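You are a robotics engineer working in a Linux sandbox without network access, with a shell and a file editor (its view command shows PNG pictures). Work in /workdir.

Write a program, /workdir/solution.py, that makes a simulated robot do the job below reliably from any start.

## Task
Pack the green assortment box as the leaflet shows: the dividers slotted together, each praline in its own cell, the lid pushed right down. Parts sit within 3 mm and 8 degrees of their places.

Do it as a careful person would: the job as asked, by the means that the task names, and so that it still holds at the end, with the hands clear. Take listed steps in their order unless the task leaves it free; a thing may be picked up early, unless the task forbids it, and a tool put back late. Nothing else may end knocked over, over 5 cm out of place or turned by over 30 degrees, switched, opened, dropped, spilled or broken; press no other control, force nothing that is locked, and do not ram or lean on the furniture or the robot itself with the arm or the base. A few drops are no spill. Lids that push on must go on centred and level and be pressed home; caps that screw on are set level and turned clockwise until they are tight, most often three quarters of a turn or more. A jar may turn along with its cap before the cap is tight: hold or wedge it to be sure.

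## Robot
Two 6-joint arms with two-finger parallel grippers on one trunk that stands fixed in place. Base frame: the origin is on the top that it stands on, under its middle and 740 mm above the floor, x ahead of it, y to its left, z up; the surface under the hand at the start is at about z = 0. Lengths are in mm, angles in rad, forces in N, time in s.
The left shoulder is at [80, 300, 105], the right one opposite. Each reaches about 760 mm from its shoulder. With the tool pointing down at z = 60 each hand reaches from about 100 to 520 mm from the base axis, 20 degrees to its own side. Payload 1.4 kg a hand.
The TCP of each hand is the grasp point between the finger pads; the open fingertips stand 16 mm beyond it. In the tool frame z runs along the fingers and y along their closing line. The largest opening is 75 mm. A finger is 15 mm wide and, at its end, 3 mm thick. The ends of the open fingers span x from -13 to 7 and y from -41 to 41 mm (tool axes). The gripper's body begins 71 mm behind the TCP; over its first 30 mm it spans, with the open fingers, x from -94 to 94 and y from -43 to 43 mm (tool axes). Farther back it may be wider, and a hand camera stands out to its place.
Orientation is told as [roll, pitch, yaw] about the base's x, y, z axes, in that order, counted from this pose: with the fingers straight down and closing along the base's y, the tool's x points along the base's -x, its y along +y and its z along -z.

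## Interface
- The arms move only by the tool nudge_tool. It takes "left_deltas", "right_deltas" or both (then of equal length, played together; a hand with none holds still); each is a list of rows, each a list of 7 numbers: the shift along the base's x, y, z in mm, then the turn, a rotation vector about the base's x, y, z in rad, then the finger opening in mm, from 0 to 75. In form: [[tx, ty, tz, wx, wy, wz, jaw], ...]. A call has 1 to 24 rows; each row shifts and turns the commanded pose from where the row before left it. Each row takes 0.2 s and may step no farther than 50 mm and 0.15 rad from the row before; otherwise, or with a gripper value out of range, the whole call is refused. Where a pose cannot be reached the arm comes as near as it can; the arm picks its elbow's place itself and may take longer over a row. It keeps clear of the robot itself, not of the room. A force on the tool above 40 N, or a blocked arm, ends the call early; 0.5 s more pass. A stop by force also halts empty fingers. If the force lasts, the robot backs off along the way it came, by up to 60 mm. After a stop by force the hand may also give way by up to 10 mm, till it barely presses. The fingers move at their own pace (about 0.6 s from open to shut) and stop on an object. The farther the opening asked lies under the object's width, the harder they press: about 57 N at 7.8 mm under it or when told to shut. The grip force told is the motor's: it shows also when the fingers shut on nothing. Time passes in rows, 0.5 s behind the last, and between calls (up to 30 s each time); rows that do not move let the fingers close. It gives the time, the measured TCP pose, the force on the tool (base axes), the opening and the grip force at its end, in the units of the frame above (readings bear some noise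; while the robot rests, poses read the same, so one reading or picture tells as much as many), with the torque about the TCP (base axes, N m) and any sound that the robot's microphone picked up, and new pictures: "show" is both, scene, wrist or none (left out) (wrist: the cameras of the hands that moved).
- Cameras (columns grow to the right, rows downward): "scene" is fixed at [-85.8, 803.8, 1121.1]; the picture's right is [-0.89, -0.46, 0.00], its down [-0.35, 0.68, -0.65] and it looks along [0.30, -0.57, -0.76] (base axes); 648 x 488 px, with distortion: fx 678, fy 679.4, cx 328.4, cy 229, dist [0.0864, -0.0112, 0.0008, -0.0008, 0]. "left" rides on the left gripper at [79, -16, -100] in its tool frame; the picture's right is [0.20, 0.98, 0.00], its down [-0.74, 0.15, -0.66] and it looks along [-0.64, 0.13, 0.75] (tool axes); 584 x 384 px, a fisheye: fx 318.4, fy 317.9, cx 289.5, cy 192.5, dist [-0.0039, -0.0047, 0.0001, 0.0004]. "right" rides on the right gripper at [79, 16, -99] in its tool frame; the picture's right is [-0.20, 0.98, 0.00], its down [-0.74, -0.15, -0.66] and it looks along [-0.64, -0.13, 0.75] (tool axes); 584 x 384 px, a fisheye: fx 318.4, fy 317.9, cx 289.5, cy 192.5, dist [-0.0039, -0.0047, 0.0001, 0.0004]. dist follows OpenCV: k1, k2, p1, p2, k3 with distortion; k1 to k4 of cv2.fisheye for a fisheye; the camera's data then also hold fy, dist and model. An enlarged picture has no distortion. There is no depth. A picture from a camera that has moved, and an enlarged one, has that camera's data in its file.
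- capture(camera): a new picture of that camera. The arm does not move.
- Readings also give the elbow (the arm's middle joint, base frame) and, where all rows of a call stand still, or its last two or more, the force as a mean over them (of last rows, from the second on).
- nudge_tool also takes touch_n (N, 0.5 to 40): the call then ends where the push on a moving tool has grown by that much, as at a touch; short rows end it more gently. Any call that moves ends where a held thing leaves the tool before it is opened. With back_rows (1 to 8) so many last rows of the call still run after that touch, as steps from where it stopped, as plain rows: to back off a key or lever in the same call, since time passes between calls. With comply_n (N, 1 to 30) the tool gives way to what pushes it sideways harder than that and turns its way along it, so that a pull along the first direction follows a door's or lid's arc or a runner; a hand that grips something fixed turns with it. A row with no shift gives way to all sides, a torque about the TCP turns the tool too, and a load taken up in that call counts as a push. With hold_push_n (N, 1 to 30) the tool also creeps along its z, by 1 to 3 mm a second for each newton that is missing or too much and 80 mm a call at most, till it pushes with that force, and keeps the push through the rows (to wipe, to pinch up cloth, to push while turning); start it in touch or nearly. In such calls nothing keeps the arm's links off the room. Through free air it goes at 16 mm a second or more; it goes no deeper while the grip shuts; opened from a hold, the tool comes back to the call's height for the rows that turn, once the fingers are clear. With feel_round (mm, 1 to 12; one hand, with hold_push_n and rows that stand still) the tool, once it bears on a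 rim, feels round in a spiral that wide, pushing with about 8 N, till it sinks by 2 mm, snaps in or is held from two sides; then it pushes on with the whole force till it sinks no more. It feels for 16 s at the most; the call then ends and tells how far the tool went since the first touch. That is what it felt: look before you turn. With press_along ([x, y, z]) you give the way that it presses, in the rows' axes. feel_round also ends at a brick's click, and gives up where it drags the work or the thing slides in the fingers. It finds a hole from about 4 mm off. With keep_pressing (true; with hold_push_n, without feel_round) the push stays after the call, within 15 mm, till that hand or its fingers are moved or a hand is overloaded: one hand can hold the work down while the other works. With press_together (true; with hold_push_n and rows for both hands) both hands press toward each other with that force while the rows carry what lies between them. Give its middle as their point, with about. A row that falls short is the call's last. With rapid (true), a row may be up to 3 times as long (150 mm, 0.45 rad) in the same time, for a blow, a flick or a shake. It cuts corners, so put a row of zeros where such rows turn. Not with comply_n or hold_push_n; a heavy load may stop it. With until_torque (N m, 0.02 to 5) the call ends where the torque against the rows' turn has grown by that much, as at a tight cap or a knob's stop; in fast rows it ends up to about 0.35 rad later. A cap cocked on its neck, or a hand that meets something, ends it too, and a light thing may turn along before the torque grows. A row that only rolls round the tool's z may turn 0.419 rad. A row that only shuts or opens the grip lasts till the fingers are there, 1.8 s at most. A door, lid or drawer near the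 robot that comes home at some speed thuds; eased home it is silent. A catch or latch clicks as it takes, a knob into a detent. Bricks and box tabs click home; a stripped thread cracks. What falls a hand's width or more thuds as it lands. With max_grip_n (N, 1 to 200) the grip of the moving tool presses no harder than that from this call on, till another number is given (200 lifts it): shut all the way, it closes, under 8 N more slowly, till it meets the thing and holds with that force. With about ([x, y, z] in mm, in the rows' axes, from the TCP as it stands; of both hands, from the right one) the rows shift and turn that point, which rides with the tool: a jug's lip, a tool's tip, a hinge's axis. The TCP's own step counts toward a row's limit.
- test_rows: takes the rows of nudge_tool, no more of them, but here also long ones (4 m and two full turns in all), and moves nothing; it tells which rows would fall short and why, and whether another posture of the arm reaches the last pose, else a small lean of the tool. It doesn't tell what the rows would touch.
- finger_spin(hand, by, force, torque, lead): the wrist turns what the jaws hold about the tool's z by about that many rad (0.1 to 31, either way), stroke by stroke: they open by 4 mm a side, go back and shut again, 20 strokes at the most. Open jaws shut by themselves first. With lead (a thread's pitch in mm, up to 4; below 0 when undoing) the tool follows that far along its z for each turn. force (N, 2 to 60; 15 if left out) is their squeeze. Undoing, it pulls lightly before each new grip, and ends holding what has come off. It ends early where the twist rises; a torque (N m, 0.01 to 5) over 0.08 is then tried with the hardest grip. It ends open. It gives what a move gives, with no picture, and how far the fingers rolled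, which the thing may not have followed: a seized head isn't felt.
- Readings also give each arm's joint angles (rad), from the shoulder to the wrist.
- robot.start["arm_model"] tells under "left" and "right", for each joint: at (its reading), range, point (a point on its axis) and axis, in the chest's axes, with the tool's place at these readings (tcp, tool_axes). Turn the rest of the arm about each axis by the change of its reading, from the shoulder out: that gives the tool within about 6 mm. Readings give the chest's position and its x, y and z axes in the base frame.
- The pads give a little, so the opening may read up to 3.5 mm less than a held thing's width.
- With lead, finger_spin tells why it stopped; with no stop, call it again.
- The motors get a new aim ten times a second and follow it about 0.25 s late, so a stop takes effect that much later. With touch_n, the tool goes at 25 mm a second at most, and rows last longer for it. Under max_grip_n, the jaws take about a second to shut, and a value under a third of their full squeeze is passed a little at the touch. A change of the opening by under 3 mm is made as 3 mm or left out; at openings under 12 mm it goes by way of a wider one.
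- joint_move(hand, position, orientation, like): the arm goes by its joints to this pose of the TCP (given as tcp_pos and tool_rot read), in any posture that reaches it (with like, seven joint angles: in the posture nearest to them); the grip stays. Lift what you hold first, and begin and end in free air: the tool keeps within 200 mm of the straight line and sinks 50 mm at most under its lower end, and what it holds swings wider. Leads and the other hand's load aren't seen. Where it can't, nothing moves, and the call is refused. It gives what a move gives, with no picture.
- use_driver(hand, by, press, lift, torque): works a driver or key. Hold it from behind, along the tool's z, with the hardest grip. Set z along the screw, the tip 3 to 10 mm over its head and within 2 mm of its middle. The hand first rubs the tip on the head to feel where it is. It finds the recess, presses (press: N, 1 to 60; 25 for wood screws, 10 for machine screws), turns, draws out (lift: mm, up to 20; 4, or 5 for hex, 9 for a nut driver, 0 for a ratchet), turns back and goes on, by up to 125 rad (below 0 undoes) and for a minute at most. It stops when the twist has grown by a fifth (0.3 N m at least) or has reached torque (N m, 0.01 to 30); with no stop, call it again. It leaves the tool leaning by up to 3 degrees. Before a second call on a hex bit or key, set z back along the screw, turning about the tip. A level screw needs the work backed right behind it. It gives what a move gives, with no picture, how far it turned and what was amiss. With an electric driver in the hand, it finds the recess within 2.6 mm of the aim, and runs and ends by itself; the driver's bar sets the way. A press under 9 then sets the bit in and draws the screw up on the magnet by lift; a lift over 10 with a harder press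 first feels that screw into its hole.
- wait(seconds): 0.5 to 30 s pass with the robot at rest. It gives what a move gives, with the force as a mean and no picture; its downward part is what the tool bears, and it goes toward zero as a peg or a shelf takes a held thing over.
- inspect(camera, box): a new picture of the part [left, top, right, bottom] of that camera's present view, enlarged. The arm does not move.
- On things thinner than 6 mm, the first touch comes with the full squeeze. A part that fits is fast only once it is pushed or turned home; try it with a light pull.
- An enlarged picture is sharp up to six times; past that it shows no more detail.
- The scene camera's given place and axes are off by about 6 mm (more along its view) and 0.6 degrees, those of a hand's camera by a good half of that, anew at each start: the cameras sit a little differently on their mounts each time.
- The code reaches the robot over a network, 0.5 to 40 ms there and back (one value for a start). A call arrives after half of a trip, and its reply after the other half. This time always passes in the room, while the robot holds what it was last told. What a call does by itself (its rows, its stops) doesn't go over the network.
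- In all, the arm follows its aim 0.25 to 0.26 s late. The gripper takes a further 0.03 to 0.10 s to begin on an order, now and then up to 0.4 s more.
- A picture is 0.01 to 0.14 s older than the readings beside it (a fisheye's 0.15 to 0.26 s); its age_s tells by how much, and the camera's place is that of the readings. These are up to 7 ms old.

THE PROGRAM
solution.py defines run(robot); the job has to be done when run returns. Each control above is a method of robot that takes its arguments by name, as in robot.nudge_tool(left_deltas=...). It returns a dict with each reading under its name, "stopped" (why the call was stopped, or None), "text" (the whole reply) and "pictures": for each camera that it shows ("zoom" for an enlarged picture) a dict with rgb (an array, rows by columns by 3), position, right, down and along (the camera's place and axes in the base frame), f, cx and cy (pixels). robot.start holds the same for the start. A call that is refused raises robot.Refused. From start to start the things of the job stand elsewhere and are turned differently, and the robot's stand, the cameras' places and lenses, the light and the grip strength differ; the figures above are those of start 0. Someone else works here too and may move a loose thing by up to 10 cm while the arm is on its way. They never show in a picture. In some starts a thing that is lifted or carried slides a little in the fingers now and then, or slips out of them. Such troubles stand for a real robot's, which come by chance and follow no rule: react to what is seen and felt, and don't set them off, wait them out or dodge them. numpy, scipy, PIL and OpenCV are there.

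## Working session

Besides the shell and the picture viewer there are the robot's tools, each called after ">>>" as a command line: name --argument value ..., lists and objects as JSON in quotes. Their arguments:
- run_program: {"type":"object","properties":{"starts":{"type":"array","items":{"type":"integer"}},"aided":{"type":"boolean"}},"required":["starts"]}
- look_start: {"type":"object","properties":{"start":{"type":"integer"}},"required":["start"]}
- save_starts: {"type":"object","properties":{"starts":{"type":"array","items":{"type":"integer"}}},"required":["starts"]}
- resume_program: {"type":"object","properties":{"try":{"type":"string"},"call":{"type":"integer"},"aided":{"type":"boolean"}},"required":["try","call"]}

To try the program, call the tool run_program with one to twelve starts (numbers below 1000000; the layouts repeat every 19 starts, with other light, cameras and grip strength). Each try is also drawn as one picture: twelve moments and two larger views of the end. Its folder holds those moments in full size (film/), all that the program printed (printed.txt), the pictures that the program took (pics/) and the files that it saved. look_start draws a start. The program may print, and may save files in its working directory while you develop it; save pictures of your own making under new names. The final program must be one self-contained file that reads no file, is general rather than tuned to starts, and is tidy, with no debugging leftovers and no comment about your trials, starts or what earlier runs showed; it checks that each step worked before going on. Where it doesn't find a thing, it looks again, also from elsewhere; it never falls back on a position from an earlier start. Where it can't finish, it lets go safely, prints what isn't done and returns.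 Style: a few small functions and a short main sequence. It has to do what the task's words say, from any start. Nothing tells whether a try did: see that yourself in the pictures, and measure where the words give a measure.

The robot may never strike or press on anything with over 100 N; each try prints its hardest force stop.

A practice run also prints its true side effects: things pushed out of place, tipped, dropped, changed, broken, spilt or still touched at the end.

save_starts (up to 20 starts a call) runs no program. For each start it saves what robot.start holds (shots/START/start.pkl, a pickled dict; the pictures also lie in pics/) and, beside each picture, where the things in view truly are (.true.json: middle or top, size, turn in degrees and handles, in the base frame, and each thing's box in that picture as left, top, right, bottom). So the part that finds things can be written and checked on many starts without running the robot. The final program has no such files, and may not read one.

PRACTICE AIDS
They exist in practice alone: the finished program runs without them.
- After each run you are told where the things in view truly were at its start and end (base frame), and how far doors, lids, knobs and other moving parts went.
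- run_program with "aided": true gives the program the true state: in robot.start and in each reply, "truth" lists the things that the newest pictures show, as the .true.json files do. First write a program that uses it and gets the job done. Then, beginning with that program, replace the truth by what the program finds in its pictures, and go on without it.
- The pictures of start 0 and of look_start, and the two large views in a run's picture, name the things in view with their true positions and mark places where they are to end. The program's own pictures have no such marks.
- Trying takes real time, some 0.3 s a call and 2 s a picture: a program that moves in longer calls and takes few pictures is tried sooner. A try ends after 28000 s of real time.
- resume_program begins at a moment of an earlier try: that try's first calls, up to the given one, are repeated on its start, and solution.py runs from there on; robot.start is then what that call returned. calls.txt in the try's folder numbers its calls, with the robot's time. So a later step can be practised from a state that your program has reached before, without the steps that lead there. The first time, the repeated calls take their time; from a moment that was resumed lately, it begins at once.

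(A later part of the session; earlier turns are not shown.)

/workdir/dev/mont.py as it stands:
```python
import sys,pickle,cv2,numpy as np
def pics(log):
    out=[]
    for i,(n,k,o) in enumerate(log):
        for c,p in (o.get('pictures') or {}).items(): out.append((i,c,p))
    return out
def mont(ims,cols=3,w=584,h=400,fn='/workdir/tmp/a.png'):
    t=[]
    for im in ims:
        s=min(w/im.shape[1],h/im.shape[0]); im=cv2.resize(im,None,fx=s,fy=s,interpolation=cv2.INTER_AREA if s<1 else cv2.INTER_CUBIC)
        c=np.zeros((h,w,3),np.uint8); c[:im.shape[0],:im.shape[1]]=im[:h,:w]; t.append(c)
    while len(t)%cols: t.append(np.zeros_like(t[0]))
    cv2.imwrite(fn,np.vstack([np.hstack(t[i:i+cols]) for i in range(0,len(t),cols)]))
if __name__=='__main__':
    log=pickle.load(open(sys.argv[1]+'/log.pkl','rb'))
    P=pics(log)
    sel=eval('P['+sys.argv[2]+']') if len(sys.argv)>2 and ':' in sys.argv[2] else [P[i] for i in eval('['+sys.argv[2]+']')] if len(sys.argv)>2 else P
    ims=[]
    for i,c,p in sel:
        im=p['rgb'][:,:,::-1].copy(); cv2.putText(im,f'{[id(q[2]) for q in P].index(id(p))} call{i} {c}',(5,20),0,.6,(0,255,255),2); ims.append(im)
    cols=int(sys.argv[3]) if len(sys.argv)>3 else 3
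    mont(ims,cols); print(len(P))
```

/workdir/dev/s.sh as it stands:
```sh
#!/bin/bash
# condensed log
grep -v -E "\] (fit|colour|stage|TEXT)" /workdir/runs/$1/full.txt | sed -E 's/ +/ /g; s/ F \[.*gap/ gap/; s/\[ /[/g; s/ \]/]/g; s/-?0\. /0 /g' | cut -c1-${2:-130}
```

```bash
cd /workdir; echo == 4; sed -n '/STEP long/,$p' runs/019_start4/full.txt | sed -E 's/ +/ /g' | cut -c1-150 | grep -n -B14 -A12 -m1 RETRY; echo == 0; dev/s.sh 019_start0 140 | grep -E "FINAL|STEP|STOP|RETRY|gripped|TEXT"; sed -n '/STEP rasp/,$p' runs/019_start0/full.txt | sed -E 's/ +/ /g' | cut -c1-150 | grep -B12 -A6 -m1 RETRY
```

```text
== 4
6-[68] fit 248 [16] q 0.34 (0.33 0.34) tries 10 d [-0.2 -0.2 0.2 -0.8 -0.4 -1.3] at [231. 203. 5.]
7-[72] fit 248 [18] q 0.30 (0.31 0.29) tries 10 d [-6.4 -0.9 -3.5 0.8 -1.2 -1.3] at [233. 190. 2.]
8-[74] fit 248 [19] q 0.42 (0.41 0.44) tries 10 d [ 7.7 -4.5 -6.5 0.4 0.9 -2.3] at [234. 222. -1.]
9-[76] fit 248 [20] q 0.30 (0.31 0.28) tries 10 d [-1.1 -2.3 -3.4 0. -0.7 -1.5] at [234. 197. 2.]
10-[80] fit 248 [22] q 0.30 (0.31 0.29) tries 10 d [-2.8 -0.4 -0.8 0.6 0.3 -2.1] at [232. 197. 4.]
11-[82] fit 248 [23] q 0.30 (0.31 0.29) tries 10 d [-7.7 -1.1 -2.6 -0.1 -0.6 2.3] at [233. 197. 2.]
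12-[84] fit 248 [24] q 0.40 (0.39 0.40) tries 10 d [ 5.1 -2.8 -5.4 0.8 0.6 -2.1] at [233. 223. -0.]
13-[88] fit 248 [26] q 0.77 (0.71 0.82) tries 2 d [-0.5 -0.9 -1.7 1.3 -2.2 -0.6] at [311. 204. 3.]
14-[90] fit 248 [27] q 0.80 (0.75 0.86) tries 3 d [-1.8 -1.1 1.7 -1.3 0.1 -0.5] at [312. 202. 5.]
15-[97] fit 248 [28] q 0.78 (0.73 0.84) tries 2 d [-1.1 -0.1 -0.5 -0. 0.1 0.2] at [312. 201. 4.]
16-[105] gripped long divider gap 1.6 F 23.1 held err [ 0.5 -0.2 0.1 -0.1 -0. 0.2]
17-[109] fit 692 [29] q 0.83 (0.71 0.95) tries 2 d [ 1.3 3. -0.3 0.1 -0.1 0.1] at [ 1. 3. -0.]
18-[110] fit 692 [30] q 0.22 (0.26 0.19) tries 10 d [ 4.8 3.1 12.8 -0.3 -3. 1.6] at [ 5. 3. 13.]
19-[110] in box None held [ 0.5 0.2 24.4 -0.1 0. -0.2] F [0.9, -0.4, -0.4] gap 1.6
20:[110] RETRY put True [210.7 -27. 72.6]
21-[116] fit 692 [32] q 0.69 (0.52 0.85) tries 2 d [ 0.3 2.3 1.6 -1.8 0.7 -1.7] at [213. -28. 2.]
22-[118] fit 692 [33] q 0.83 (0.70 0.96) tries 2 d [ 1.3 1.4 -0.9 0.1 0.1 0.3] at [ 1. 1. -1.]
23-[119] fit 692 [34] q 0.23 (0.25 0.21) tries 10 d [ 0.8 -2.6 3.9 4.7 -0.5 -2.3] at [ 1. -3. 4.]
24-[119] in box None held [ 0.5 0.2 24.4 -0.1 0. -0.2] F [-2.2, 3.1, -2.2] gap 1.6
25-[119] RETRY put True [209.5 -28.7 73.8]
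26-[125] fit 692 [36] q 0.67 (0.52 0.82) tries 2 d [-1.5 4.5 0.6 -1.9 0.7 -1.6] at [213. -26. 1.]
27-[127] fit 692 [37] q 0.84 (0.71 0.96) tries 2 d [ 1.7 3. 0.1 0.2 -0.1 0.1] at [2. 3. 0.]
28-[128] fit 692 [38] q 0.31 (0.31 0.31) tries 10 d [ 2.6 5. 16.3 -3.4 -2.1 0.1] at [ 3. 5. 16.]
29-[128] in box None held [ 0.5 0.2 24.4 -0.1 0. -0.2] F [-2.6, 3.5, -1.9] gap 1.6
30-[128] RETRY put True [210.5 -26.4 71.8]
31-[134] fit 692 [40] q 0.67 (0.52 0.82) tries 2 d [-1.4 2.2 1.6 -1.8 0.7 -1.7] at [213. -27. 2.]
32-[136] fit 692 [41] q 0.83 (0.71 0.96) tries 2 d [ 1.6 1.9 -1. 0.1 -0. 0.3] at [ 2. 2. -1.]
== 0
[31] gripped box gap 2.6 F 13.8 held err [0.4 0.4 0.1 0.1 -0.1 -0.2]
[50] STEP long divider
[77] gripped long divider gap 1.7 F 23.0 held err [-0.4 -0.4 0.5 -0.1 0 0.1]
[115] FINAL long divider [-0.5 0.3 0 0.5 0 -0.] held [0.7 0 22.8 0.1 0.8 0.1] gap 74.9
[115] STEP short divider
[137] gripped short divider gap 1.7 F 23.1 held err [0 -0.2 0 0 0 0.1]
[181] FINAL short divider [0.8 0.6 0 -0.2 -0.1 0.] held [17.8 0.2 25. -0.3 -0.9 0.1] gap 74.9
[181] STEP short divider
[203] gripped short divider gap 1.7 F 23.2 held err [-0.1 0.7 -0.6 0.2 -0.1 -0.2]
[240] FINAL short divider [1. 0.5 0 -0.6 0 0.2] held [17.3 0 24.5 -0.3 -0.7 -0.] gap 74.9
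[240] STEP raspberry praline
[262] gripped raspberry praline gap 21.4 F 7.9 held err [-0.1 0.7 0.1 0.1 0 -0.1]
[289] STOPPED stopped in row 2 (right hand): the held thing left the tool; the commanded pose is now the measured one [] [241.6 -17.2 63.6] 
[291] RETRY put False [241.2 -17. 63.5]
[284] in box [ 3.4 0.2 -0.4 -0.2 -2.6 -0.8] held [-3.1 -0.4 40.2 -0.1 -2.3 -1.9] F [-1.9, -2.0, -1.0] gap 21.4
[284] stage 3 3.63 2.0
[287] fit 692 [73] q 0.82 (0.72 0.92) tries 2 d [ 0.1 -0.4 0. -0.2 -0. 0. ] at [ 0. -0. 0.]
[287] fit 276 [73] q 0.63 (0.67 0.60) tries 2 d [-0.9 0.2 -1. 0.5 3.1 0.8] at [37. 20. 24.]
[287] in box [-1.4 1. 19.4 0.7 3. 0.6] held [-2.2 -0.3 41.2 -0.5 0.8 -2.7] F [0.4, 0.8, 0.5] gap 21.4
[287] stage 0 1.94 0.74
[289] TEXT stopped in row 2 (right hand): the held thing left the tool; the commanded pose is now the measured one
[289] STOPPED stopped in row 2 (right hand): the held thing left the tool; the commanded pose is now the measured one [] [241.6 -17.2 63.6] gap 14.2
[290] TEXT stopped (right hand): the held thing left the tool; the commanded pose is now the measured one
[291] fit 692 [74] q 0.84 (0.72 0.96) tries 2 d [ 0.9 0. -0. 0.3 -0. -0. ] at [ 1. 0. -0.]
[291] fit 276 [74] q 0.40 (0.36 0.44) tries 10 d [ 1.4 -0.4 -1. 0.2 3.2 0.6] at [36. 19. 23.]
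[291] in box None held [-2.2 -0.3 41.2 -0.5 0.8 -2.7] F [-0.1, -0.8, 0.1] gap 0.0
[291] RETRY put False [241.2 -17. 63.5]
[296] fit 276 [76] q 0.58 (0.46 0.70) tries 10 d [-0.4 -2.2 -0.4 -1.3 2.3 1. ] at [ 347. -178. 4.]
[298] fit 276 [77] q 0.27 (0.24 0.29) tries 10 d [ 0. -4.7 6.7 1.6 -2.4 -0.6] at [ 272. -133. 11.]
[300] fit 276 [78] q 0.55 (0.45 0.65) tries 10 d [ 0. 0.1 3.4 -2.3 -1.6 0.3] at [ 344. -177. 7.]
[304] fit 276 [80] q 0.60 (0.49 0.71) tries 10 d [-1. -1.3 -0.6 0.7 2.4 0.1] at [ 346. -178. 3.]
[306] fit 276 [81] q 0.53 (0.44 0.61) tries 10 d [-0.4 0.7 3.3 1.4 0.8 0.5] at [ 343. -178. 7.]
[308] fit 276 [82] q 0.32 (0.32 0.33) tries 10 d [-3.7 -1.4 1.9 -3.1 1.8 2.2] at [ 240. -133. 6.]
```

```bash
cd /workdir && ls -la --time-style=full-iso runs/019_start*/full.txt | cut -c30-; grep -B3 -A1 watch runs/019_start4/full.txt | cut -c1-160; grep STOPPED runs/019_start4/full.txt | cut -c1-250; cat dev/v.py; python3 dev/v.py 019_start4 "12 13 14 15 29 30" 3 420
```

```text
4 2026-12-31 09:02:55.846680863 +0000 runs/019_start0/full.txt
5 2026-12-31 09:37:04.364181466 +0000 runs/019_start1/full.txt
5 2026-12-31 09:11:46.972675667 +0000 runs/019_start3/full.txt
9 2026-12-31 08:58:02.200945901 +0000 runs/019_start4/full.txt
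[55] fit 692 [11] q 0.63 (0.49 0.76) tries 2 d [-0.7  2.4  0.8 -1.8  0.8 -1.6] at [212. -26.   1.]
[56] STEP long divider
[60] fit 692 [12] q 0.36 (0.30 0.41) tries 10 d [ 3.2 -4.2 14.7 -1.6 -1.8  0.1] at [202. -49.  12.]
[60] watch False
[64] fit 248 [14] q 0.31 (0.33 0.29) tries 10 d [ 2.1 -2.7 -4.6  0.3 -1.  -1.4] at [234. 198.   0.]
import sys,pickle,cv2,glob,numpy as np
sys.path.insert(0,'/workdir/dev')
from mont import mont,pics
# usage: v.py RUN "idx" cols width [gamma] [nodots]
run=glob.glob(f'/workdir/runs/{sys.argv[1]}*')[0]
log=pickle.load(open(run+'/log.pkl','rb')); P=pics(log[1:]); ims,_=pickle.load(open(run+'/fits.pkl','rb'))
idx=eval('np.r_['+sys.argv[2]+']'); cols=int(sys.argv[3]); w=int(sys.argv[4]); gam=float(sys.argv[5]) if len(sys.argv)>5 else 0.7
out=[]
for j in idx:
    if j>=len(P): break
    i,c,p=P[j]; im=(255*(p['rgb'][:,:,::-1]/255.)**gam).astype(np.uint8); s=min(w/im.shape[1],w*.8/im.shape[0])
    im=cv2.resize(im,None,fx=s,fy=s,interpolation=cv2.INTER_AREA if s<1 else cv2.INTER_CUBIC); txt=f'{j} c{i+1}'
    for n,(k,q,px,o) in enumerate([a for a in ims if a[0]==j]):
        txt+=' %.2f'%q
        if len(sys.argv)>6: continue
        for a in px: cv2.circle(im,tuple(np.round(((a+.5)*s-.5)*16).astype(int)),12,[(0,0,255),(255,255,0),(0,255,0),(255,0,255)][n%4],-1,cv2.LINE_AA,4)
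    cv2.putText(im,txt,(5,18),0,.55,(0,255,255),2); out.append(im)
mont(out,cols,w,max(i.shape[0] for i in out)); print(len(P))Traceback (most recent call last):
  File "/workdir/dev/v.py", line 7, in <module>
    idx=eval('np.r_['+sys.argv[2]+']'); cols=int(sys.argv[3]); w=int(sys.argv[4]); gam=float(sys.argv[5]) if len(sys.argv)>5 else 0.7
  File "<string>", line 1
    np.r_[12 13 14 15 29 30]
          ^^^^^
SyntaxError: invalid syntax. Perhaps you forgot a comma?
```

View /workdir/tmp/a.png

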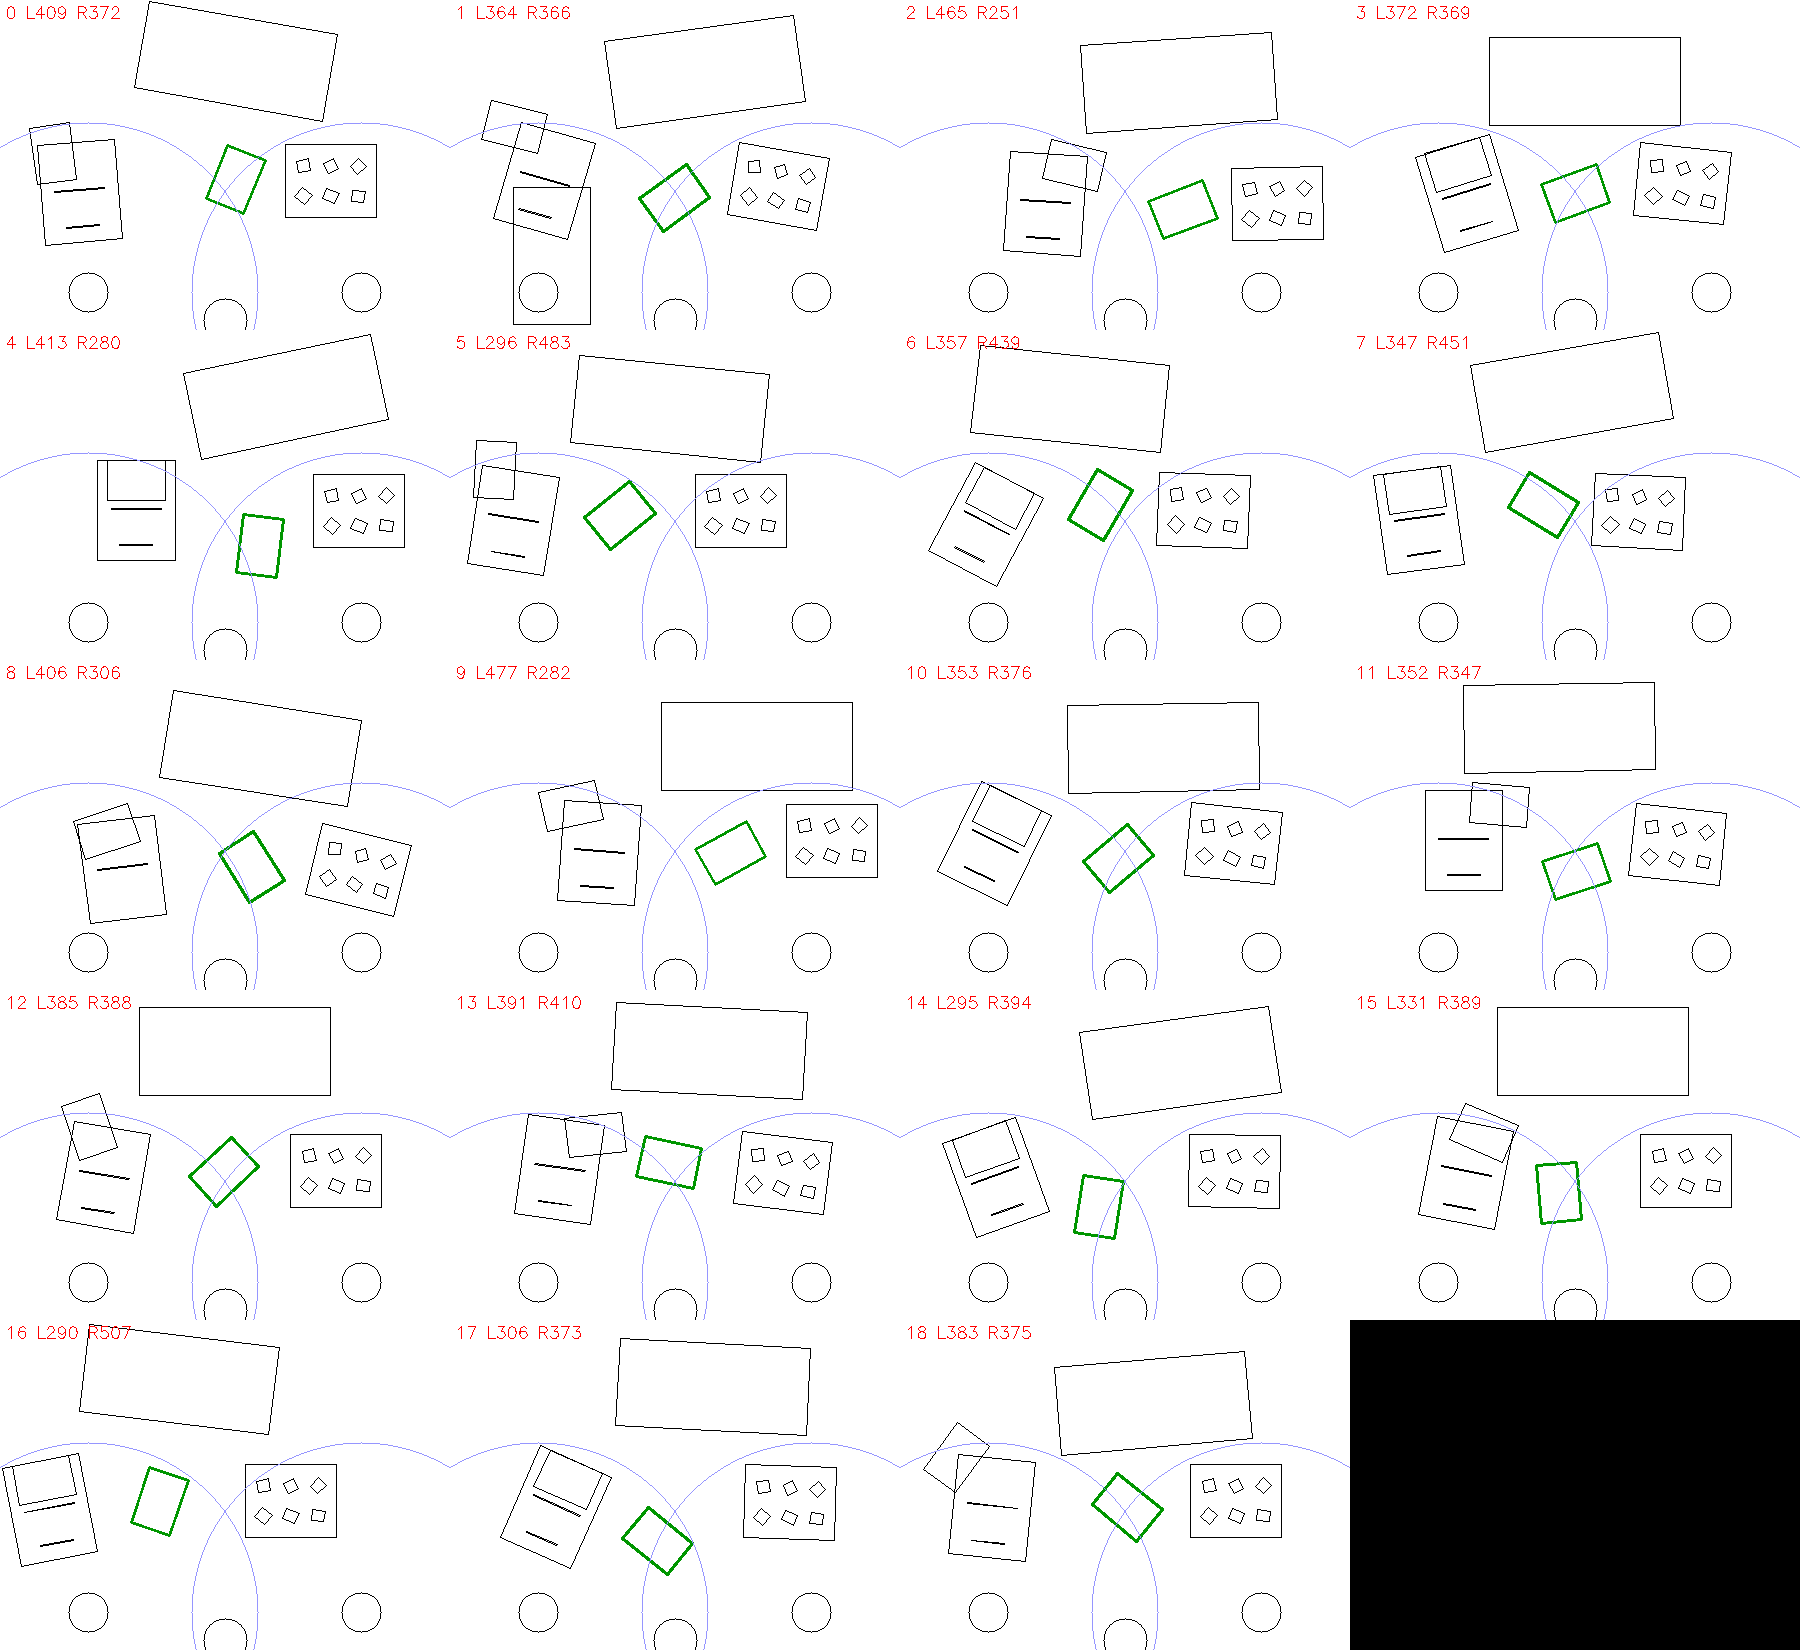

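```bash
cd /workdir && python3 dev/v.py 019_start4 "11,12,13,14,29,30" 3 420
```

```text
53
```

View /workdir/tmp/a.png

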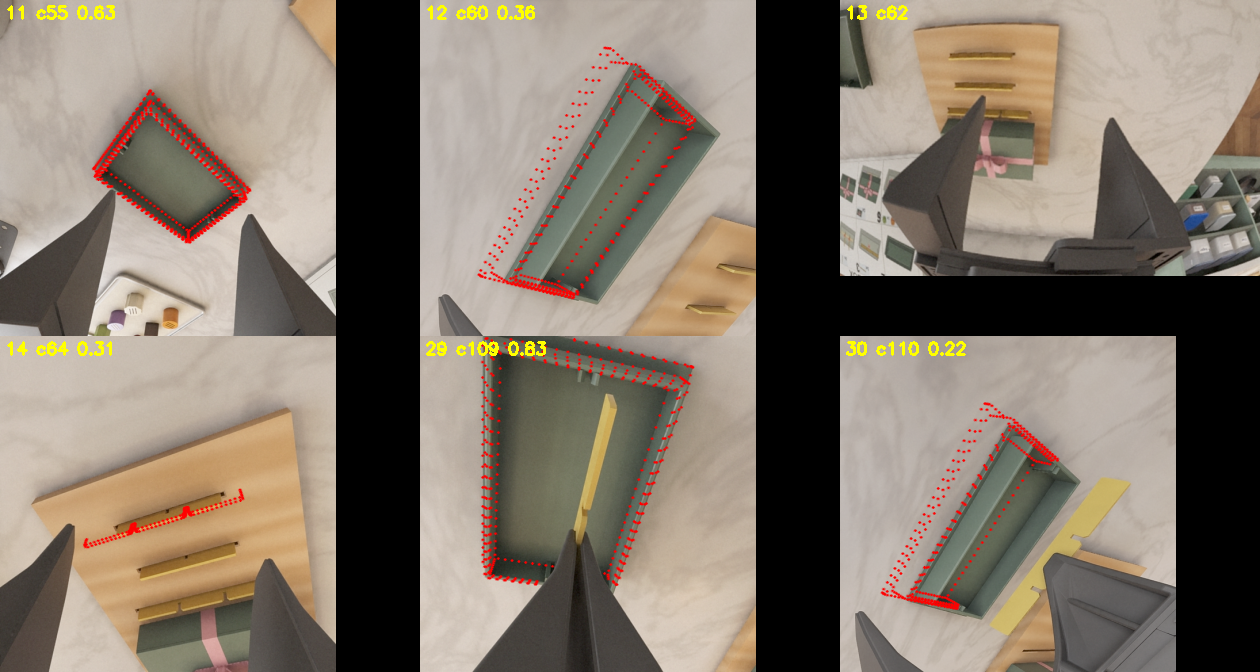

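```bash
cd /workdir && echo == 0; dev/s.sh 019_start0 120 | sed -n '/STEP rasp/,/RETRY/p'; echo == 1; dev/s.sh 019_start1 110 | grep -E "FINAL|STEP|RETRY|gripped|watch" | cut -c1-85; echo == 3; dev/s.sh 019_start3 110 | grep -E "FINAL|STEP|RETRY|STOP|gripped|watch" | cut -c1-85
```

```text
== 0
[240] STEP raspberry praline
[262] gripped raspberry praline gap 21.4 F 7.9 held err [-0.1 0.7 0.1 0.1 0 -0.1]
[266] in box [-0.4 -6.3 26.1 -3.1 2.6 2.2] held [-0.6 -0.2 38. 0.2 0.3 -1.] gap 21.4
[272] in box [0.6 -0.9 18.1 -0.2 0.2 0.7] held [-0.8 -0.2 38.4 0 0.4 -1.7] gap 21.4
[274] in box [-0.1 -0.8 14.9 0 0.3 0.] held [-0.9 -0.2 38.5 -0.1 0.4 -1.7] gap 21.4
[281] in box [0.3 0.1 8. 0.4 -0.4 0.9] held [-1.2 -0.1 38.6 -0.4 0.2 -2.4] gap 21.4
[284] in box [3.4 0.2 -0.4 -0.2 -2.6 -0.8] held [-3.1 -0.4 40.2 -0.1 -2.3 -1.9] gap 21.4
[287] in box [-1.4 1. 19.4 0.7 3. 0.6] held [-2.2 -0.3 41.2 -0.5 0.8 -2.7] gap 21.4
[289] STOPPED stopped in row 2 (right hand): the held thing left the tool; the commanded pose is now the measured one []
[291] in box None held [-2.2 -0.3 41.2 -0.5 0.8 -2.7] gap 0.0
[291] RETRY put False [241.2 -17. 63.5]
== 1
[16] STEP long divider
[20] watch True
[45] gripped long divider gap 1.6 F 21.1 held err [-0.1 1. -0.2 0.2 0.1 -0.]
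[92] FINAL long divider [0.2 0.4 -0.1 0.3 -0.1 -0.1] held [0.9 0.1 23.7 -0.2 0.7 0.] 
[92] STEP short divider
[121] gripped short divider gap 1.6 F 21.2 held err [-0.8 -0.3 -2.1 0 0 -0.1]
[176] FINAL short divider [-0.7 1. 0 0.2 0.1 -0.3] held [-14.3 0.1 24.6 -0.1 1.6 0.] 
[176] STEP short divider
[206] gripped short divider gap 1.6 F 21.2 held err [0.7 -0.2 -0.8 0.1 0 0.3]
[261] FINAL short divider [-0.7 -0.9 -0.1 0.1 0 -0.1] held [-16.3 0.1 26.4 -0.3 3.5 -
[261] STEP raspberry praline
[285] gripped raspberry praline gap 22.0 F 5.9 held err [-0.2 -0.2 -0.8 -0.1 0 0.1]
[312] FINAL raspberry praline [0.7 0.5 3.4 0.1 -0.3 -1.4] held [-1.1 -0.1 35. 0 -1.3 
[312] STEP white praline
[337] gripped white praline gap 24.8 F 6.9 held err [0.3 0.1 -0.7 0 0 0.3]
[911] RETRY put True [346.2 42.1 85.3]
[951] FINAL white praline [-0.1 0.5 -0.1 -0.1 -0.9 1.2] held [-1.6 -0.2 31.7 -0.2 -2.
[951] STEP dark praline
[981] gripped dark praline gap 21.4 F 5.5 held err [0.5 1.1 -1.8 0.5 -0.1 0.]
[1019] FINAL dark praline [-2. 1.5 -2.7 0.6 0.8 0.1] held [-1. 0.3 33.5 0.4 -0.4 -0.3
[1019] STEP pistachio praline
[1053] gripped pistachio praline gap 23.9 F 5.1 held err [0.6 0 0.4 -0.1 0 0.]
[1058] RETRY put False [286.8 46.5 85.4]
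[1103] gripped pistachio praline gap 23.9 F 5.9 held err [-0.5 -0.1 -0.4 0.1 0 0.1]
[1140] FINAL pistachio praline [-3.1 1.5 -1.3 1. 4.1 0.1] held [1. -0.1 30.9 0.1 0.4 
[1140] STEP orange praline
[1160] gripped orange praline gap 23.9 F 7.4 held err [0.2 -0.5 -0.2 -0.1 -0.1 0.1]
[1765] RETRY put True [301.2 12.5 86.9]
== 3
[20] STEP long divider
[24] watch True
[52] gripped long divider gap 1.5 F 17.3 held err [-0.2 0.3 0.3 0.1 0 -0.3]
[104] FINAL long divider [0.2 0.2 0 -0.3 -0.1 0.1] held [-0.8 0 23.6 0 -0.2 -0.1] gap
[104] STEP short divider
[127] gripped short divider gap 1.2 F 23.2 held err [0.5 0.4 -0.1 0 0 0.2]
[181] FINAL short divider [-0.5 -0.4 0 -0.5 0 -0.8] held [-15. 0.2 26.1 0.5 1.3 -0.6]
[181] STEP short divider
[203] gripped short divider gap 1.5 F 24.0 held err [0.2 -0.3 -0.1 -0.2 0.2 -0.1]
[262] FINAL short divider [0.6 -1. 0 -0.8 0 0.2] held [-16.6 -0.2 22.8 0.6 -0.4 0.] g
[262] STEP raspberry praline
[285] gripped raspberry praline gap 21.9 F 6.0 held err [-0.2 -0.1 -1.1 -0.1 0.1 -0.1
[290] RETRY put True [232.7 21.5 80.]
[328] FINAL raspberry praline [-2.5 0.3 4.8 -0.4 -0.9 -0.5] held [-3.1 -0.3 40.5 -0.5
[328] STEP white praline
[366] gripped white praline gap 24.8 F 6.7 held err [-0.1 -0.3 0.6 -0.2 -0.2 -0.1]
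[394] FINAL white praline [-2. 0.2 2. 0.3 1.3 0.1] held [-3.6 -0.2 33.6 -0.7 -2.7 0.4
[394] STEP dark praline
[412] gripped dark praline gap 22.6 F 2.9 held err [0.2 0 -1.2 0 -0.1 0.1]
[442] FINAL dark praline [1.9 -1.1 2.3 0.2 -0.3 -0.3] held [-1. -0.3 34.2 0.7 -1. -1.
[442] STEP pistachio praline
[470] gripped pistachio praline gap 23.8 F 7.5 held err [-0.7 -1.1 0.6 -0.1 -0.1 -0.1
[543] FINAL pistachio praline [-0.7 -0.9 0.4 1. 0.6 0.1] held [0.5 0.1 29.9 -0.2 -0.2
[543] STEP orange praline
[567] gripped orange praline gap 24.0 F 5.8 held err [0.3 -0.4 0.7 -0.1 0 -0.2]
[626] FINAL orange praline [-2.2 -1.2 1.3 -0.1 -0.4 0.9] held [-2.5 -0.7 36.1 1.4 -0.
[626] STEP violet praline
[651] gripped violet praline gap 18.5 F 5.3 held err [-0.6 -0.1 -0.2 0 0 0.1]
[654] RETRY take
[674] gripped violet praline gap 18.9 F 5.2 held err [0.4 0.4 -0.2 0.1 0 0.1]
[723] FINAL violet praline [0.2 0.1 0.3 0.2 0.2 0.3] held [4.1 1.7 26.1 -1. 2.6 0.] g
[723] STEP lid
[727] watch False
[749] gripped lid gap 16.3 F 21.3 held err [-0.5 -0.6 0.2 -0.1 0 0.]
[754] RETRY put True [278.2 6.4 102.6]
[757] STOPPED stopped in row 5 (left hand): the held thing left the tool; the command
```

```bash
cd /workdir && dev/s.sh 019_start1 100 | sed -n '/STEP white/,/STEP dark/p' | awk 'NR<=9 || NR>=31' | cut -c1-95; dev/s.sh 019_start1 200 | sed -n '/STEP pist/,/STEP orange/p' | head -8;  grep -c . runs/017_start3/full.txt; grep -E "FINAL" runs/017_start3/full.txt | sed -E 's/ +/ /g' | cut -c1-120; grep -m3 -A0 "fit 2[0-9][0-9] \[[0-9]*, " runs/017_start3/full.txt | cut -c1-100; grep -n "hands" runs/017_start3/solution.py | tail -8
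```

```text
[312] STEP white praline
[337] gripped white praline gap 24.8 F 6.9 held err [0.3 0.1 -0.7 0 0 0.3]
[342] in box [16.7 -59.6 77. -81.8 -51.4 82.3] held [-1. -0.4 33.2 0 -0.3 0.1] gap 24.8
[361] in box [17.1 -58.7 78.9 -83.4 -50.4 82.9] held [-1.1 -0.5 33.4 0.1 -0.5 0.3] gap 24.8
[380] in box [17.7 -59. 79. -83.2 -50.6 82.8] held [-1.2 -0.5 33.4 0.1 -0.5 0.3] gap 24.8
[399] in box [18.8 -56.5 78.3 -83.9 -49.6 84.3] held [-1.3 -0.6 33.5 0.1 -0.6 0.3] gap 24.8
[418] in box [16.3 -62.5 79.8 -82. -51.9 81.4] held [-0.9 -0.4 33. 0 -0.6 0.1] gap 24.8
[437] in box [17.7 -58.1 78.9 -83.6 -50.1 83.5] held [-1. -0.5 33.2 0.1 -0.6 0.3] gap 24.8
[456] in box [16.5 -61.4 79.6 -82.5 -51.1 81.9] held [-0.8 -0.3 33. -0.1 -0.3 0.3] gap 24.8
[874] in box [15.7 -65.3 79.4 -83. -51.1 83.4] held [-1.4 -0.5 33.3 0.2 -1.3 0.3] gap 24.8
[893] in box [16.1 -65.6 79. -82.4 -51.9 82.6] held [-1.6 -0.6 33.5 0.2 -1.3 0.3] gap 24.8
[911] RETRY put True [346.2 42.1 85.3]
[922] in box [4.9 -4.4 40.8 -1.3 -0.4 1.] held [-1.4 -0.5 33.3 0.4 -1.2 0.5] gap 24.8
[932] in box [-1.3 -0.7 18.3 -0.2 0.4 0.1] held [-1.4 -0.5 33.3 0.5 -1.2 0.4] gap 24.8
[934] in box [0.6 -0.1 18.2 0 -0.2 0.] held [-1.5 -0.5 33.3 0.5 -1.3 0.4] gap 24.8
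[936] in box [-0.8 -1.1 13.3 -0.1 0.1 -0.2] held [-1.8 -0.7 33.7 0.5 -1.5 0.7] gap 24.8
[940] in box [0.3 0.4 6.3 0.7 -0.7 -0.2] held [-1.4 -0.2 32.5 -0.2 -2.1 0.5] gap 25.1
[946] in box [-0.5 0.3 0.3 0 -0.5 0.4] held [-1.6 -0.2 31.7 -0.2 -2.8 0.4] gap 25.1
[951] FINAL white praline [-0.1 0.5 -0.1 -0.1 -0.9 1.2] held [-1.6 -0.2 31.7 -0.2 -2.8 0.4] gap
[951] STEP dark praline
[1019] STEP pistachio praline
[1053] gripped pistachio praline gap 23.9 F 5.1 held err [0.6 0 0.4 -0.1 0 0.]
[1055] STOPPED stopped in row 5 (right hand): the held thing left the tool; the commanded pose is now the measured one [] [260.5 -284.1 72.4] gap 5.6
[1058] RETRY put False [286.8 46.5 85.4]
[1103] gripped pistachio praline gap 23.9 F 5.9 held err [-0.5 -0.1 -0.4 0.1 0 0.1]
[1108] in box [1.7 -2.2 42.6 -0.5 -0.4 0.9] held [0 -0.1 31.8 -0.2 -0.5 -0.2] gap 23.9
[1119] in box [0.1 -0.6 20 -0.3 -0.3 -0.5] held [0.1 -0.2 31.5 0.2 -0.7 -0.] gap 23.9
[1126] in box [0.1 -0.5 14.5 -0.5 0 -0.5] held [-0.2 -0.6 32. 0.8 -0.5 0.3] gap 23.9
617
[114] FINAL long divider [ 0.6 0.4 -0. 0.1 -0.1 0. ] held [ 0.8 -0.1 25.2 0.4 -0.4 0.1] F [-0.3, 2.3, -2.5] gap 74.8
[190] FINAL short divider [ 0.7 -1. -0.1 0.2 -0.2 0.2] held [-16.4 0. 22. 0.3 -0.3 -0.2] F [2.8, -2.4, -1.2] gap 75.0
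[268] FINAL short divider [ 0.5 0.2 0. -0.2 -0. 0.7] held [-15.8 -0.3 23.2 0.3 -0.1 0.5] F [-1.0, 0.8, -1.4] gap 75.0
[363] FINAL raspberry praline [ 0.1 -0.9 0.4 -0. 1. -1.2] held [-1.6 0.1 32.8 -0.9 -0.1 -0.7] F [1.6, 3.0, 1.8] gap 75.0
[460] FINAL white praline [-0.7 -2.1 0.3 -0.4 0.8 -1.3] held [ 0.1 0.4 33.2 -0.5 0.9 -0.4] F [-0.2, 0.0, -0.9] gap 74.6
[521] FINAL dark praline [0.5 0. 0.2 0.5 0.4 1.3] held [-1. -0.7 32.1 1.5 -1.1 0.1] F [-0.5, 0.1, -1.1] gap 74.8
[589] FINAL pistachio praline [-1.7 -0.1 -0.6 1.1 1.3 0.8] held [ 0.5 0.1 30.5 -0.1 -0.4 -0. ] F [-2.5, -2.3, -2.9] gap 
[681] FINAL orange praline [-0.3 0.2 0. -0.2 -0.1 -4. ] held [-1.1 0.3 31.2 -0.4 -1. -4.6] F [1.7, 2.1, 0.5] gap 75.0
[61] fit 248 [25, 26] q 0.72 (0.67 0.78) tries 2 d [ 0.3 -0.7 -1.   0.2  0.5  0.1] at [ 6. -2. 52.]
--
[75] fit 248 [27, 28] q 0.79 (0.72 0.87) tries 2 d [-0.1  0.   0.   0.1  0.3 -0.1] at [-3.  1. 25.]
--
[85] fit 248 [29, 30] q 0.77 (0.68 0.86) tries 2 d [ 0.  -0.  -0.1  0.  -0.  -0. ] at [-0. -0. 23.]
752:    """Pose of the part in the box's frame, near T, from both hands' cameras; None if they don't show it.
```

```bash
cd /workdir && python3 -c "
import pickle,numpy as np
L=pickle.load(open('runs/019_start1/log.pkl','rb'))
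for i in range(1052,1062):
    n,k,o=L[i]
    print(i,n,o.get('time'),o.get('right_tcp_pos'),o.get('right_finger_gap'),o.get('right_grasp_force'),o.get('stopped'),[ (t['centre'],t['yaw'],t['tilt']) for t in o.get('truth',[]) if 'pist' in t['name']])
print()
for i in range(338,400):
    n,k,o=L[i]
    if n!='inspect': print(i,len(k.get('right_deltas',[])),o.get('right_tcp_pos'),np.round(o.get('right_joint angles'),3)[[0,1,3,4,5,6]],o.get('right_contact_force'))
    else: print(i,n,[ (t['centre'],t['yaw'],t['tilt']) for t in o.get('truth',[]) if 'white' in t['name']])
" | cut -c1-150 | head -48
```

```text
1052 nudge_tool 1308.1 [250.6, -282.8, 32.7] 35.6 0.1 None [([251.0, -281.0, 16.0], -106.0, 0)]
1053 nudge_tool 1310.7 [250.6, -282.9, 32.7] 23.9 5.1 None [([251.0, -281.0, 16.0], -106.0, 0)]
1054 nudge_tool 1312.2 [254.8, -284.3, 39.9] 23.9 5.8 None [([256.0, -282.0, 23.0], -106.0, 1)]
1055 nudge_tool 1314.1 [260.5, -284.1, 72.4] 5.6 0.2 stopped in row 5 (right hand): the held thing left the tool; the commanded pose is now the measur
1056 joint_move 1314.8 [260.6, -284.0, 72.4] 0.0 13.3 None [([267.0, -281.0, 16.0], -106.0, 0)]
1057 nudge_tool 1320.2 [228.2, -33.2, 125.7] 0.0 13.0 None [([267.0, -281.0, 16.0], -106.0, 0)]
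1058 nudge_tool 1324.9 [286.8, 46.5, 85.4] 0.0 13.3 None [([267.0, -281.0, 16.0], -106.0, 0)]
1059 capture None None None None None [([267.0, -281.0, 16.0], -106.0, 0)]
1060 nudge_tool 1330.3 [194.9, 19.4, 120.2] 74.7 0.2 None [([267.0, -281.0, 16.0], -106.0, 0)]
1061 nudge_tool 1334.0 [246.9, -8.0, 145.2] 74.7 0.0 None [([267.0, -281.0, 16.0], -106.0, 0)]

338 5 [272.4, -163.9, 42.3] [ 0.581  0.148  2.     0.997  1.559 -0.103] [-0.7, -0.3, -1.8]
339 5 [272.3, -163.6, 71.9] [ 0.581  0.11   1.922  1.107  1.56  -0.105] [-2.6, -0.6, -1.6]
340 24 [254.8, -9.9, 109.9] [0.517 0.562 1.644 1.408 0.665 1.183] [-8.5, -1.6, -0.5]
341 18 [341.1, 37.4, 82.7] [0.48  0.873 1.552 1.541 0.086 2.   ] [-4.4, 0.5, 8.7]
342 inspect [([329.0, 53.0, 82.0], 32.0, 86)]
343 7 [340.6, 38.7, 83.1] [0.485 0.874 1.555 1.534 0.075 2.   ] [-5.7, 0.3, 12.9]
344 2 [339.1, 37.9, 84.9] [0.485 0.853 1.583 1.482 0.072 2.014] [2.5, -2.3, 0.1]
345 3 [339.3, 37.2, 84.9] [0.483 0.855 1.581 1.489 0.073 2.004] [-3.3, 0.1, 0.6]
346 4 [339.4, 37.4, 85.0] [0.483 0.857 1.578 1.497 0.073 1.995] [-4.1, 0.9, 2.5]
347 2 [339.0, 38.0, 85.4] [0.485 0.857 1.578 1.497 0.072 1.995] [2.7, 1.2, 0.0]
348 4 [339.2, 38.1, 85.0] [0.485 0.857 1.576 1.497 0.072 2.005] [2.1, -0.1, 1.0]
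349 4 [339.2, 38.3, 85.2] [0.485 0.857 1.576 1.499 0.072 2.005] [3.9, -1.8, 1.7]
350 4 [339.3, 37.8, 84.5] [0.483 0.857 1.58  1.492 0.073 2.009] [3.6, -0.1, 1.1]
351 2 [338.9, 37.9, 84.8] [0.485 0.857 1.58  1.494 0.072 2.004] [1.7, -1.4, 1.6]
352 8 [342.1, 39.9, 83.6] [0.485 0.88  1.545 1.55  0.072 2.002] [-2.5, -0.5, 12.3]
353 2 [341.5, 38.6, 85.1] [0.483 0.871 1.555 1.536 0.072 2.   ] [-7.0, 0.1, 3.8]
354 4 [341.5, 38.8, 85.6] [0.485 0.869 1.555 1.534 0.07  2.002] [4.0, -1.2, 2.8]
355 4 [342.3, 38.2, 85.4] [0.482 0.867 1.557 1.529 0.072 2.007] [4.7, -1.3, 1.7]
356 4 [341.4, 38.9, 85.4] [0.485 0.867 1.557 1.531 0.07  2.005] [5.2, -2.2, 1.7]
357 4 [339.6, 38.3, 85.0] [0.485 0.86  1.573 1.504 0.072 2.004] [-1.3, -1.3, 3.0]
358 4 [340.0, 38.6, 85.2] [0.485 0.862 1.569 1.511 0.07  2.005] [0.7, -1.0, 3.3]
359 4 [339.5, 38.3, 85.0] [0.485 0.866 1.567 1.524 0.072 1.99 ] [-2.9, 1.2, 3.6]
360 3 [340.2, 37.2, 84.6] [0.483 0.86  1.574 1.504 0.072 2.002] [-5.5, 0.9, 4.2]
361 inspect [([329.0, 53.0, 83.0], 31.0, 87)]
362 8 [343.5, 39.6, 84.2] [0.483 0.885 1.532 1.573 0.072 1.997] [-7.0, 1.4, 12.7]
363 3 [341.7, 39.5, 85.6] [0.485 0.876 1.546 1.555 0.072 1.991] [-4.7, -1.0, 3.5]
364 4 [342.2, 39.1, 85.4] [0.483 0.874 1.548 1.548 0.072 1.998] [-2.6, -0.2, 3.9]
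365 4 [343.1, 39.3, 85.7] [0.483 0.874 1.543 1.55  0.07  2.005] [1.7, -1.2, 3.4]
366 4 [343.2, 38.8, 85.7] [0.482 0.873 1.546 1.543 0.072 2.009] [5.5, -0.2, 2.9]
367 4 [342.0, 39.2, 85.5] [0.485 0.874 1.546 1.552 0.072 1.998] [-3.6, 0.5, 4.2]
368 4 [341.5, 39.6, 85.7] [0.485 0.878 1.543 1.56  0.072 1.99 ] [-2.5, 0.2, 4.0]
369 4 [342.1, 39.9, 86.0] [0.487 0.874 1.545 1.55  0.07  2.   ] [3.2, -1.7, 3.6]
370 4 [341.3, 39.5, 85.5] [0.485 0.867 1.557 1.529 0.07  2.005] [1.3, -2.6, 3.2]
371 8 [341.7, 39.6, 83.7] [0.487 0.876 1.55  1.539 0.07  2.005] [-6.7, -1.3, 12.8]
372 3 [341.9, 39.8, 85.7] [0.485 0.876 1.545 1.555 0.07  1.997] [1.0, 0.9, 3.1]
373 4 [341.4, 39.5, 85.5] [0.485 0.873 1.55  1.546 0.072 1.997] [-1.4, 0.3, 4.6]
374 4 [341.0, 39.0, 85.2] [0.485 0.867 1.559 1.527 0.07  2.004] [-4.6, -2.7, 3.5]
```

```bash
cd /workdir && sed -E 's/ +/ /g' runs/019_start3/full.txt | grep -E "^\[(28[5-9]|29[0-9]|30[0-9]|72[4-9]|75[0-9])\]" | grep -v -E "colour|stage" | cut -c1-135; python3 -c "
import pickle,numpy as np
L=pickle.load(open('runs/019_start3/log.pkl','rb'))
for i in list(range(284,292))+list(range(748,760)):
    n,k,o=L[i]; s='right' if i<300 else 'left'
    print(i,n,o.get('time'),o.get(s+'_tcp_pos'),o.get(s+'_finger_gap'),o.get(s+'_grasp_force'),[ (t['centre'],t['yaw'],t['tilt']) for t in o.get('truth',[]) if ('rasp' if i<300 else 'lid') in t['name']])
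"
```

```text
[285] gripped raspberry praline gap 21.9 F 6.0 held err [-0.2 -0.1 -1.1 -0.1 0.1 -0.1]
[290] fit 692 [73] q 0.40 (0.41 0.40) tries 10 d [-2.7 -7.9 17.2 0.3 0.7 0.4] at [-3. -8. 17.]
[290] in box None held [ 0.2 -0.1 32.6 0.1 0.1 0.1] F [-0.2, -3.0, -0.7] gap 21.9
[290] RETRY put True [232.7 21.5 80. ]
[300] fit 692 [77] q 0.66 (0.57 0.76) tries 2 d [ 0.2 -4.6 -1.3 1.2 -0.1 0.3] at [276. -5. -1.]
[302] fit 692 [78] q 0.72 (0.60 0.84) tries 2 d [ 1.7 -5.5 0.8 0.1 0.1 0.1] at [ 2. -5. 1.]
[302] fit 276 [78] q 0.81 (0.76 0.85) tries 2 d [ 0.8 -0.1 -5.6 -0.1 -0.8 -0.3] at [35. 25. 44.]
[302] in box [-2.8 5.9 39.6 -0.4 -0.7 -1.2] held [-0.6 -0.2 38.3 0.2 -0.7 0.4] F [0.9, 1.6, 1.1] gap 21.9
[308] fit 692 [79] q 0.74 (0.62 0.86) tries 2 d [-1. -1.1 0.4 -0.2 0. -0.1] at [-1. -1. 0.]
[308] fit 276 [79] q 0.82 (0.79 0.84) tries 2 d [ 0.2 -0. -0.4 0.4 0.4 -0.1] at [39. 21. 23.]
[308] in box [ 1.1 1.7 18.7 0.6 0.2 -0. ] held [-0.8 -0.2 38.7 -0.2 -0.3 0.5] F [-0.1, 0.9, 0.3] gap 21.9
[727] fit 692 [163] q 0.50 (0.48 0.52) tries 10 d [ 1.3 14.6 8.3 -1.3 0.5 -0.9] at [269. -10. 9.]
[727] watch False
[753] fit 380 [168] q 0.90 (0.92 0.87) tries 2 d [ 0.4 0.4 0.3 0. 0.2 -0. ] at [ 4. -1. 52.]
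[754] fit 380 [169] q 0.35 (0.35 0.35) tries 10 d [ 7.4 4.8 2.3 -0.6 -0.8 -1.2] at [11. 3. 54.]
[754] in box None held [-0.5 0.6 50.2 -0.1 -0. -0. ] F [-1.0, 1.6, -0.8] gap 16.3
[754] RETRY put True [278.2 6.4 102.6]
[757] TEXT stopped in row 5 (left hand): the held thing left the tool; the commanded pose is now the measured one
[757] STOPPED stopped in row 5 (left hand): the held thing left the tool; the commanded pose is now the measured one [] [231.6 58.7 149
284 nudge_tool 295.2 [324.7, -296.2, 37.4] 34.0 0.0 [([327.0, -299.0, 16.0], -51.0, 0)]
285 nudge_tool 296.9 [325.0, -296.4, 37.5] 21.9 6.0 [([327.0, -299.0, 16.0], -51.0, 0)]
286 nudge_tool 298.4 [326.2, -296.4, 43.7] 21.9 6.3 [([329.0, -299.0, 22.0], -51.0, 0)]
287 nudge_tool 300.0 [327.7, -296.7, 73.9] 21.9 6.0 [([331.0, -299.0, 52.0], -51.0, 1)]
288 nudge_tool 305.3 [268.8, -40.8, 116.8] 21.9 5.9 [([267.0, -38.0, 93.0], 79.0, 2)]
289 nudge_tool 307.9 [232.7, 21.5, 80.0] 21.9 5.2 [([229.0, 23.0, 56.0], 108.0, 1)]
290 inspect None None None None [([229.0, 23.0, 56.0], 108.0, 1)]
291 nudge_tool 310.1 [233.5, 22.6, 88.7] 21.9 5.3 [([229.0, 25.0, 64.0], 108.0, 1)]
748 nudge_tool 807.4 [341.6, 257.7, 57.7] 26.9 0.1 [([343.0, 257.0, 35.0], -73.0, 0)]
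749 nudge_tool 809.1 [341.7, 257.8, 57.7] 16.3 21.3 [([342.0, 257.0, 35.0], -73.0, 0)]
750 nudge_tool 810.7 [342.5, 257.3, 63.9] 16.3 21.4 [([343.0, 256.0, 41.0], -73.0, 0)]
751 nudge_tool 812.2 [345.5, 256.4, 94.5] 16.3 21.5 [([346.0, 255.0, 72.0], -73.0, 0)]
752 nudge_tool 815.8 [278.2, 6.4, 102.6] 16.3 21.3 [([277.0, 1.0, 77.0], -71.0, 1)]
753 inspect None None None None [([277.0, 1.0, 77.0], -71.0, 1)]
754 inspect None None None None [([277.0, 1.0, 77.0], -71.0, 1)]
755 nudge_tool 817.8 [279.6, 5.5, 109.4] 16.3 21.0 [([278.0, -1.0, 84.0], -71.0, 1)]
756 nudge_tool 819.8 [281.4, 4.0, 139.1] 16.0 21.4 [([280.0, -3.0, 109.0], -71.0, 4)]
757 nudge_tool 821.9 [231.6, 58.7, 149.3] 0.0 43.3 [([252.0, 23.0, 44.0], -65.0, 15)]
758 joint_move 822.6 [231.6, 58.7, 149.3] 0.0 43.3 [([252.0, 23.0, 44.0], -65.0, 15)]
759 capture None None None None [([252.0, 23.0, 44.0], -65.0, 15)]
```

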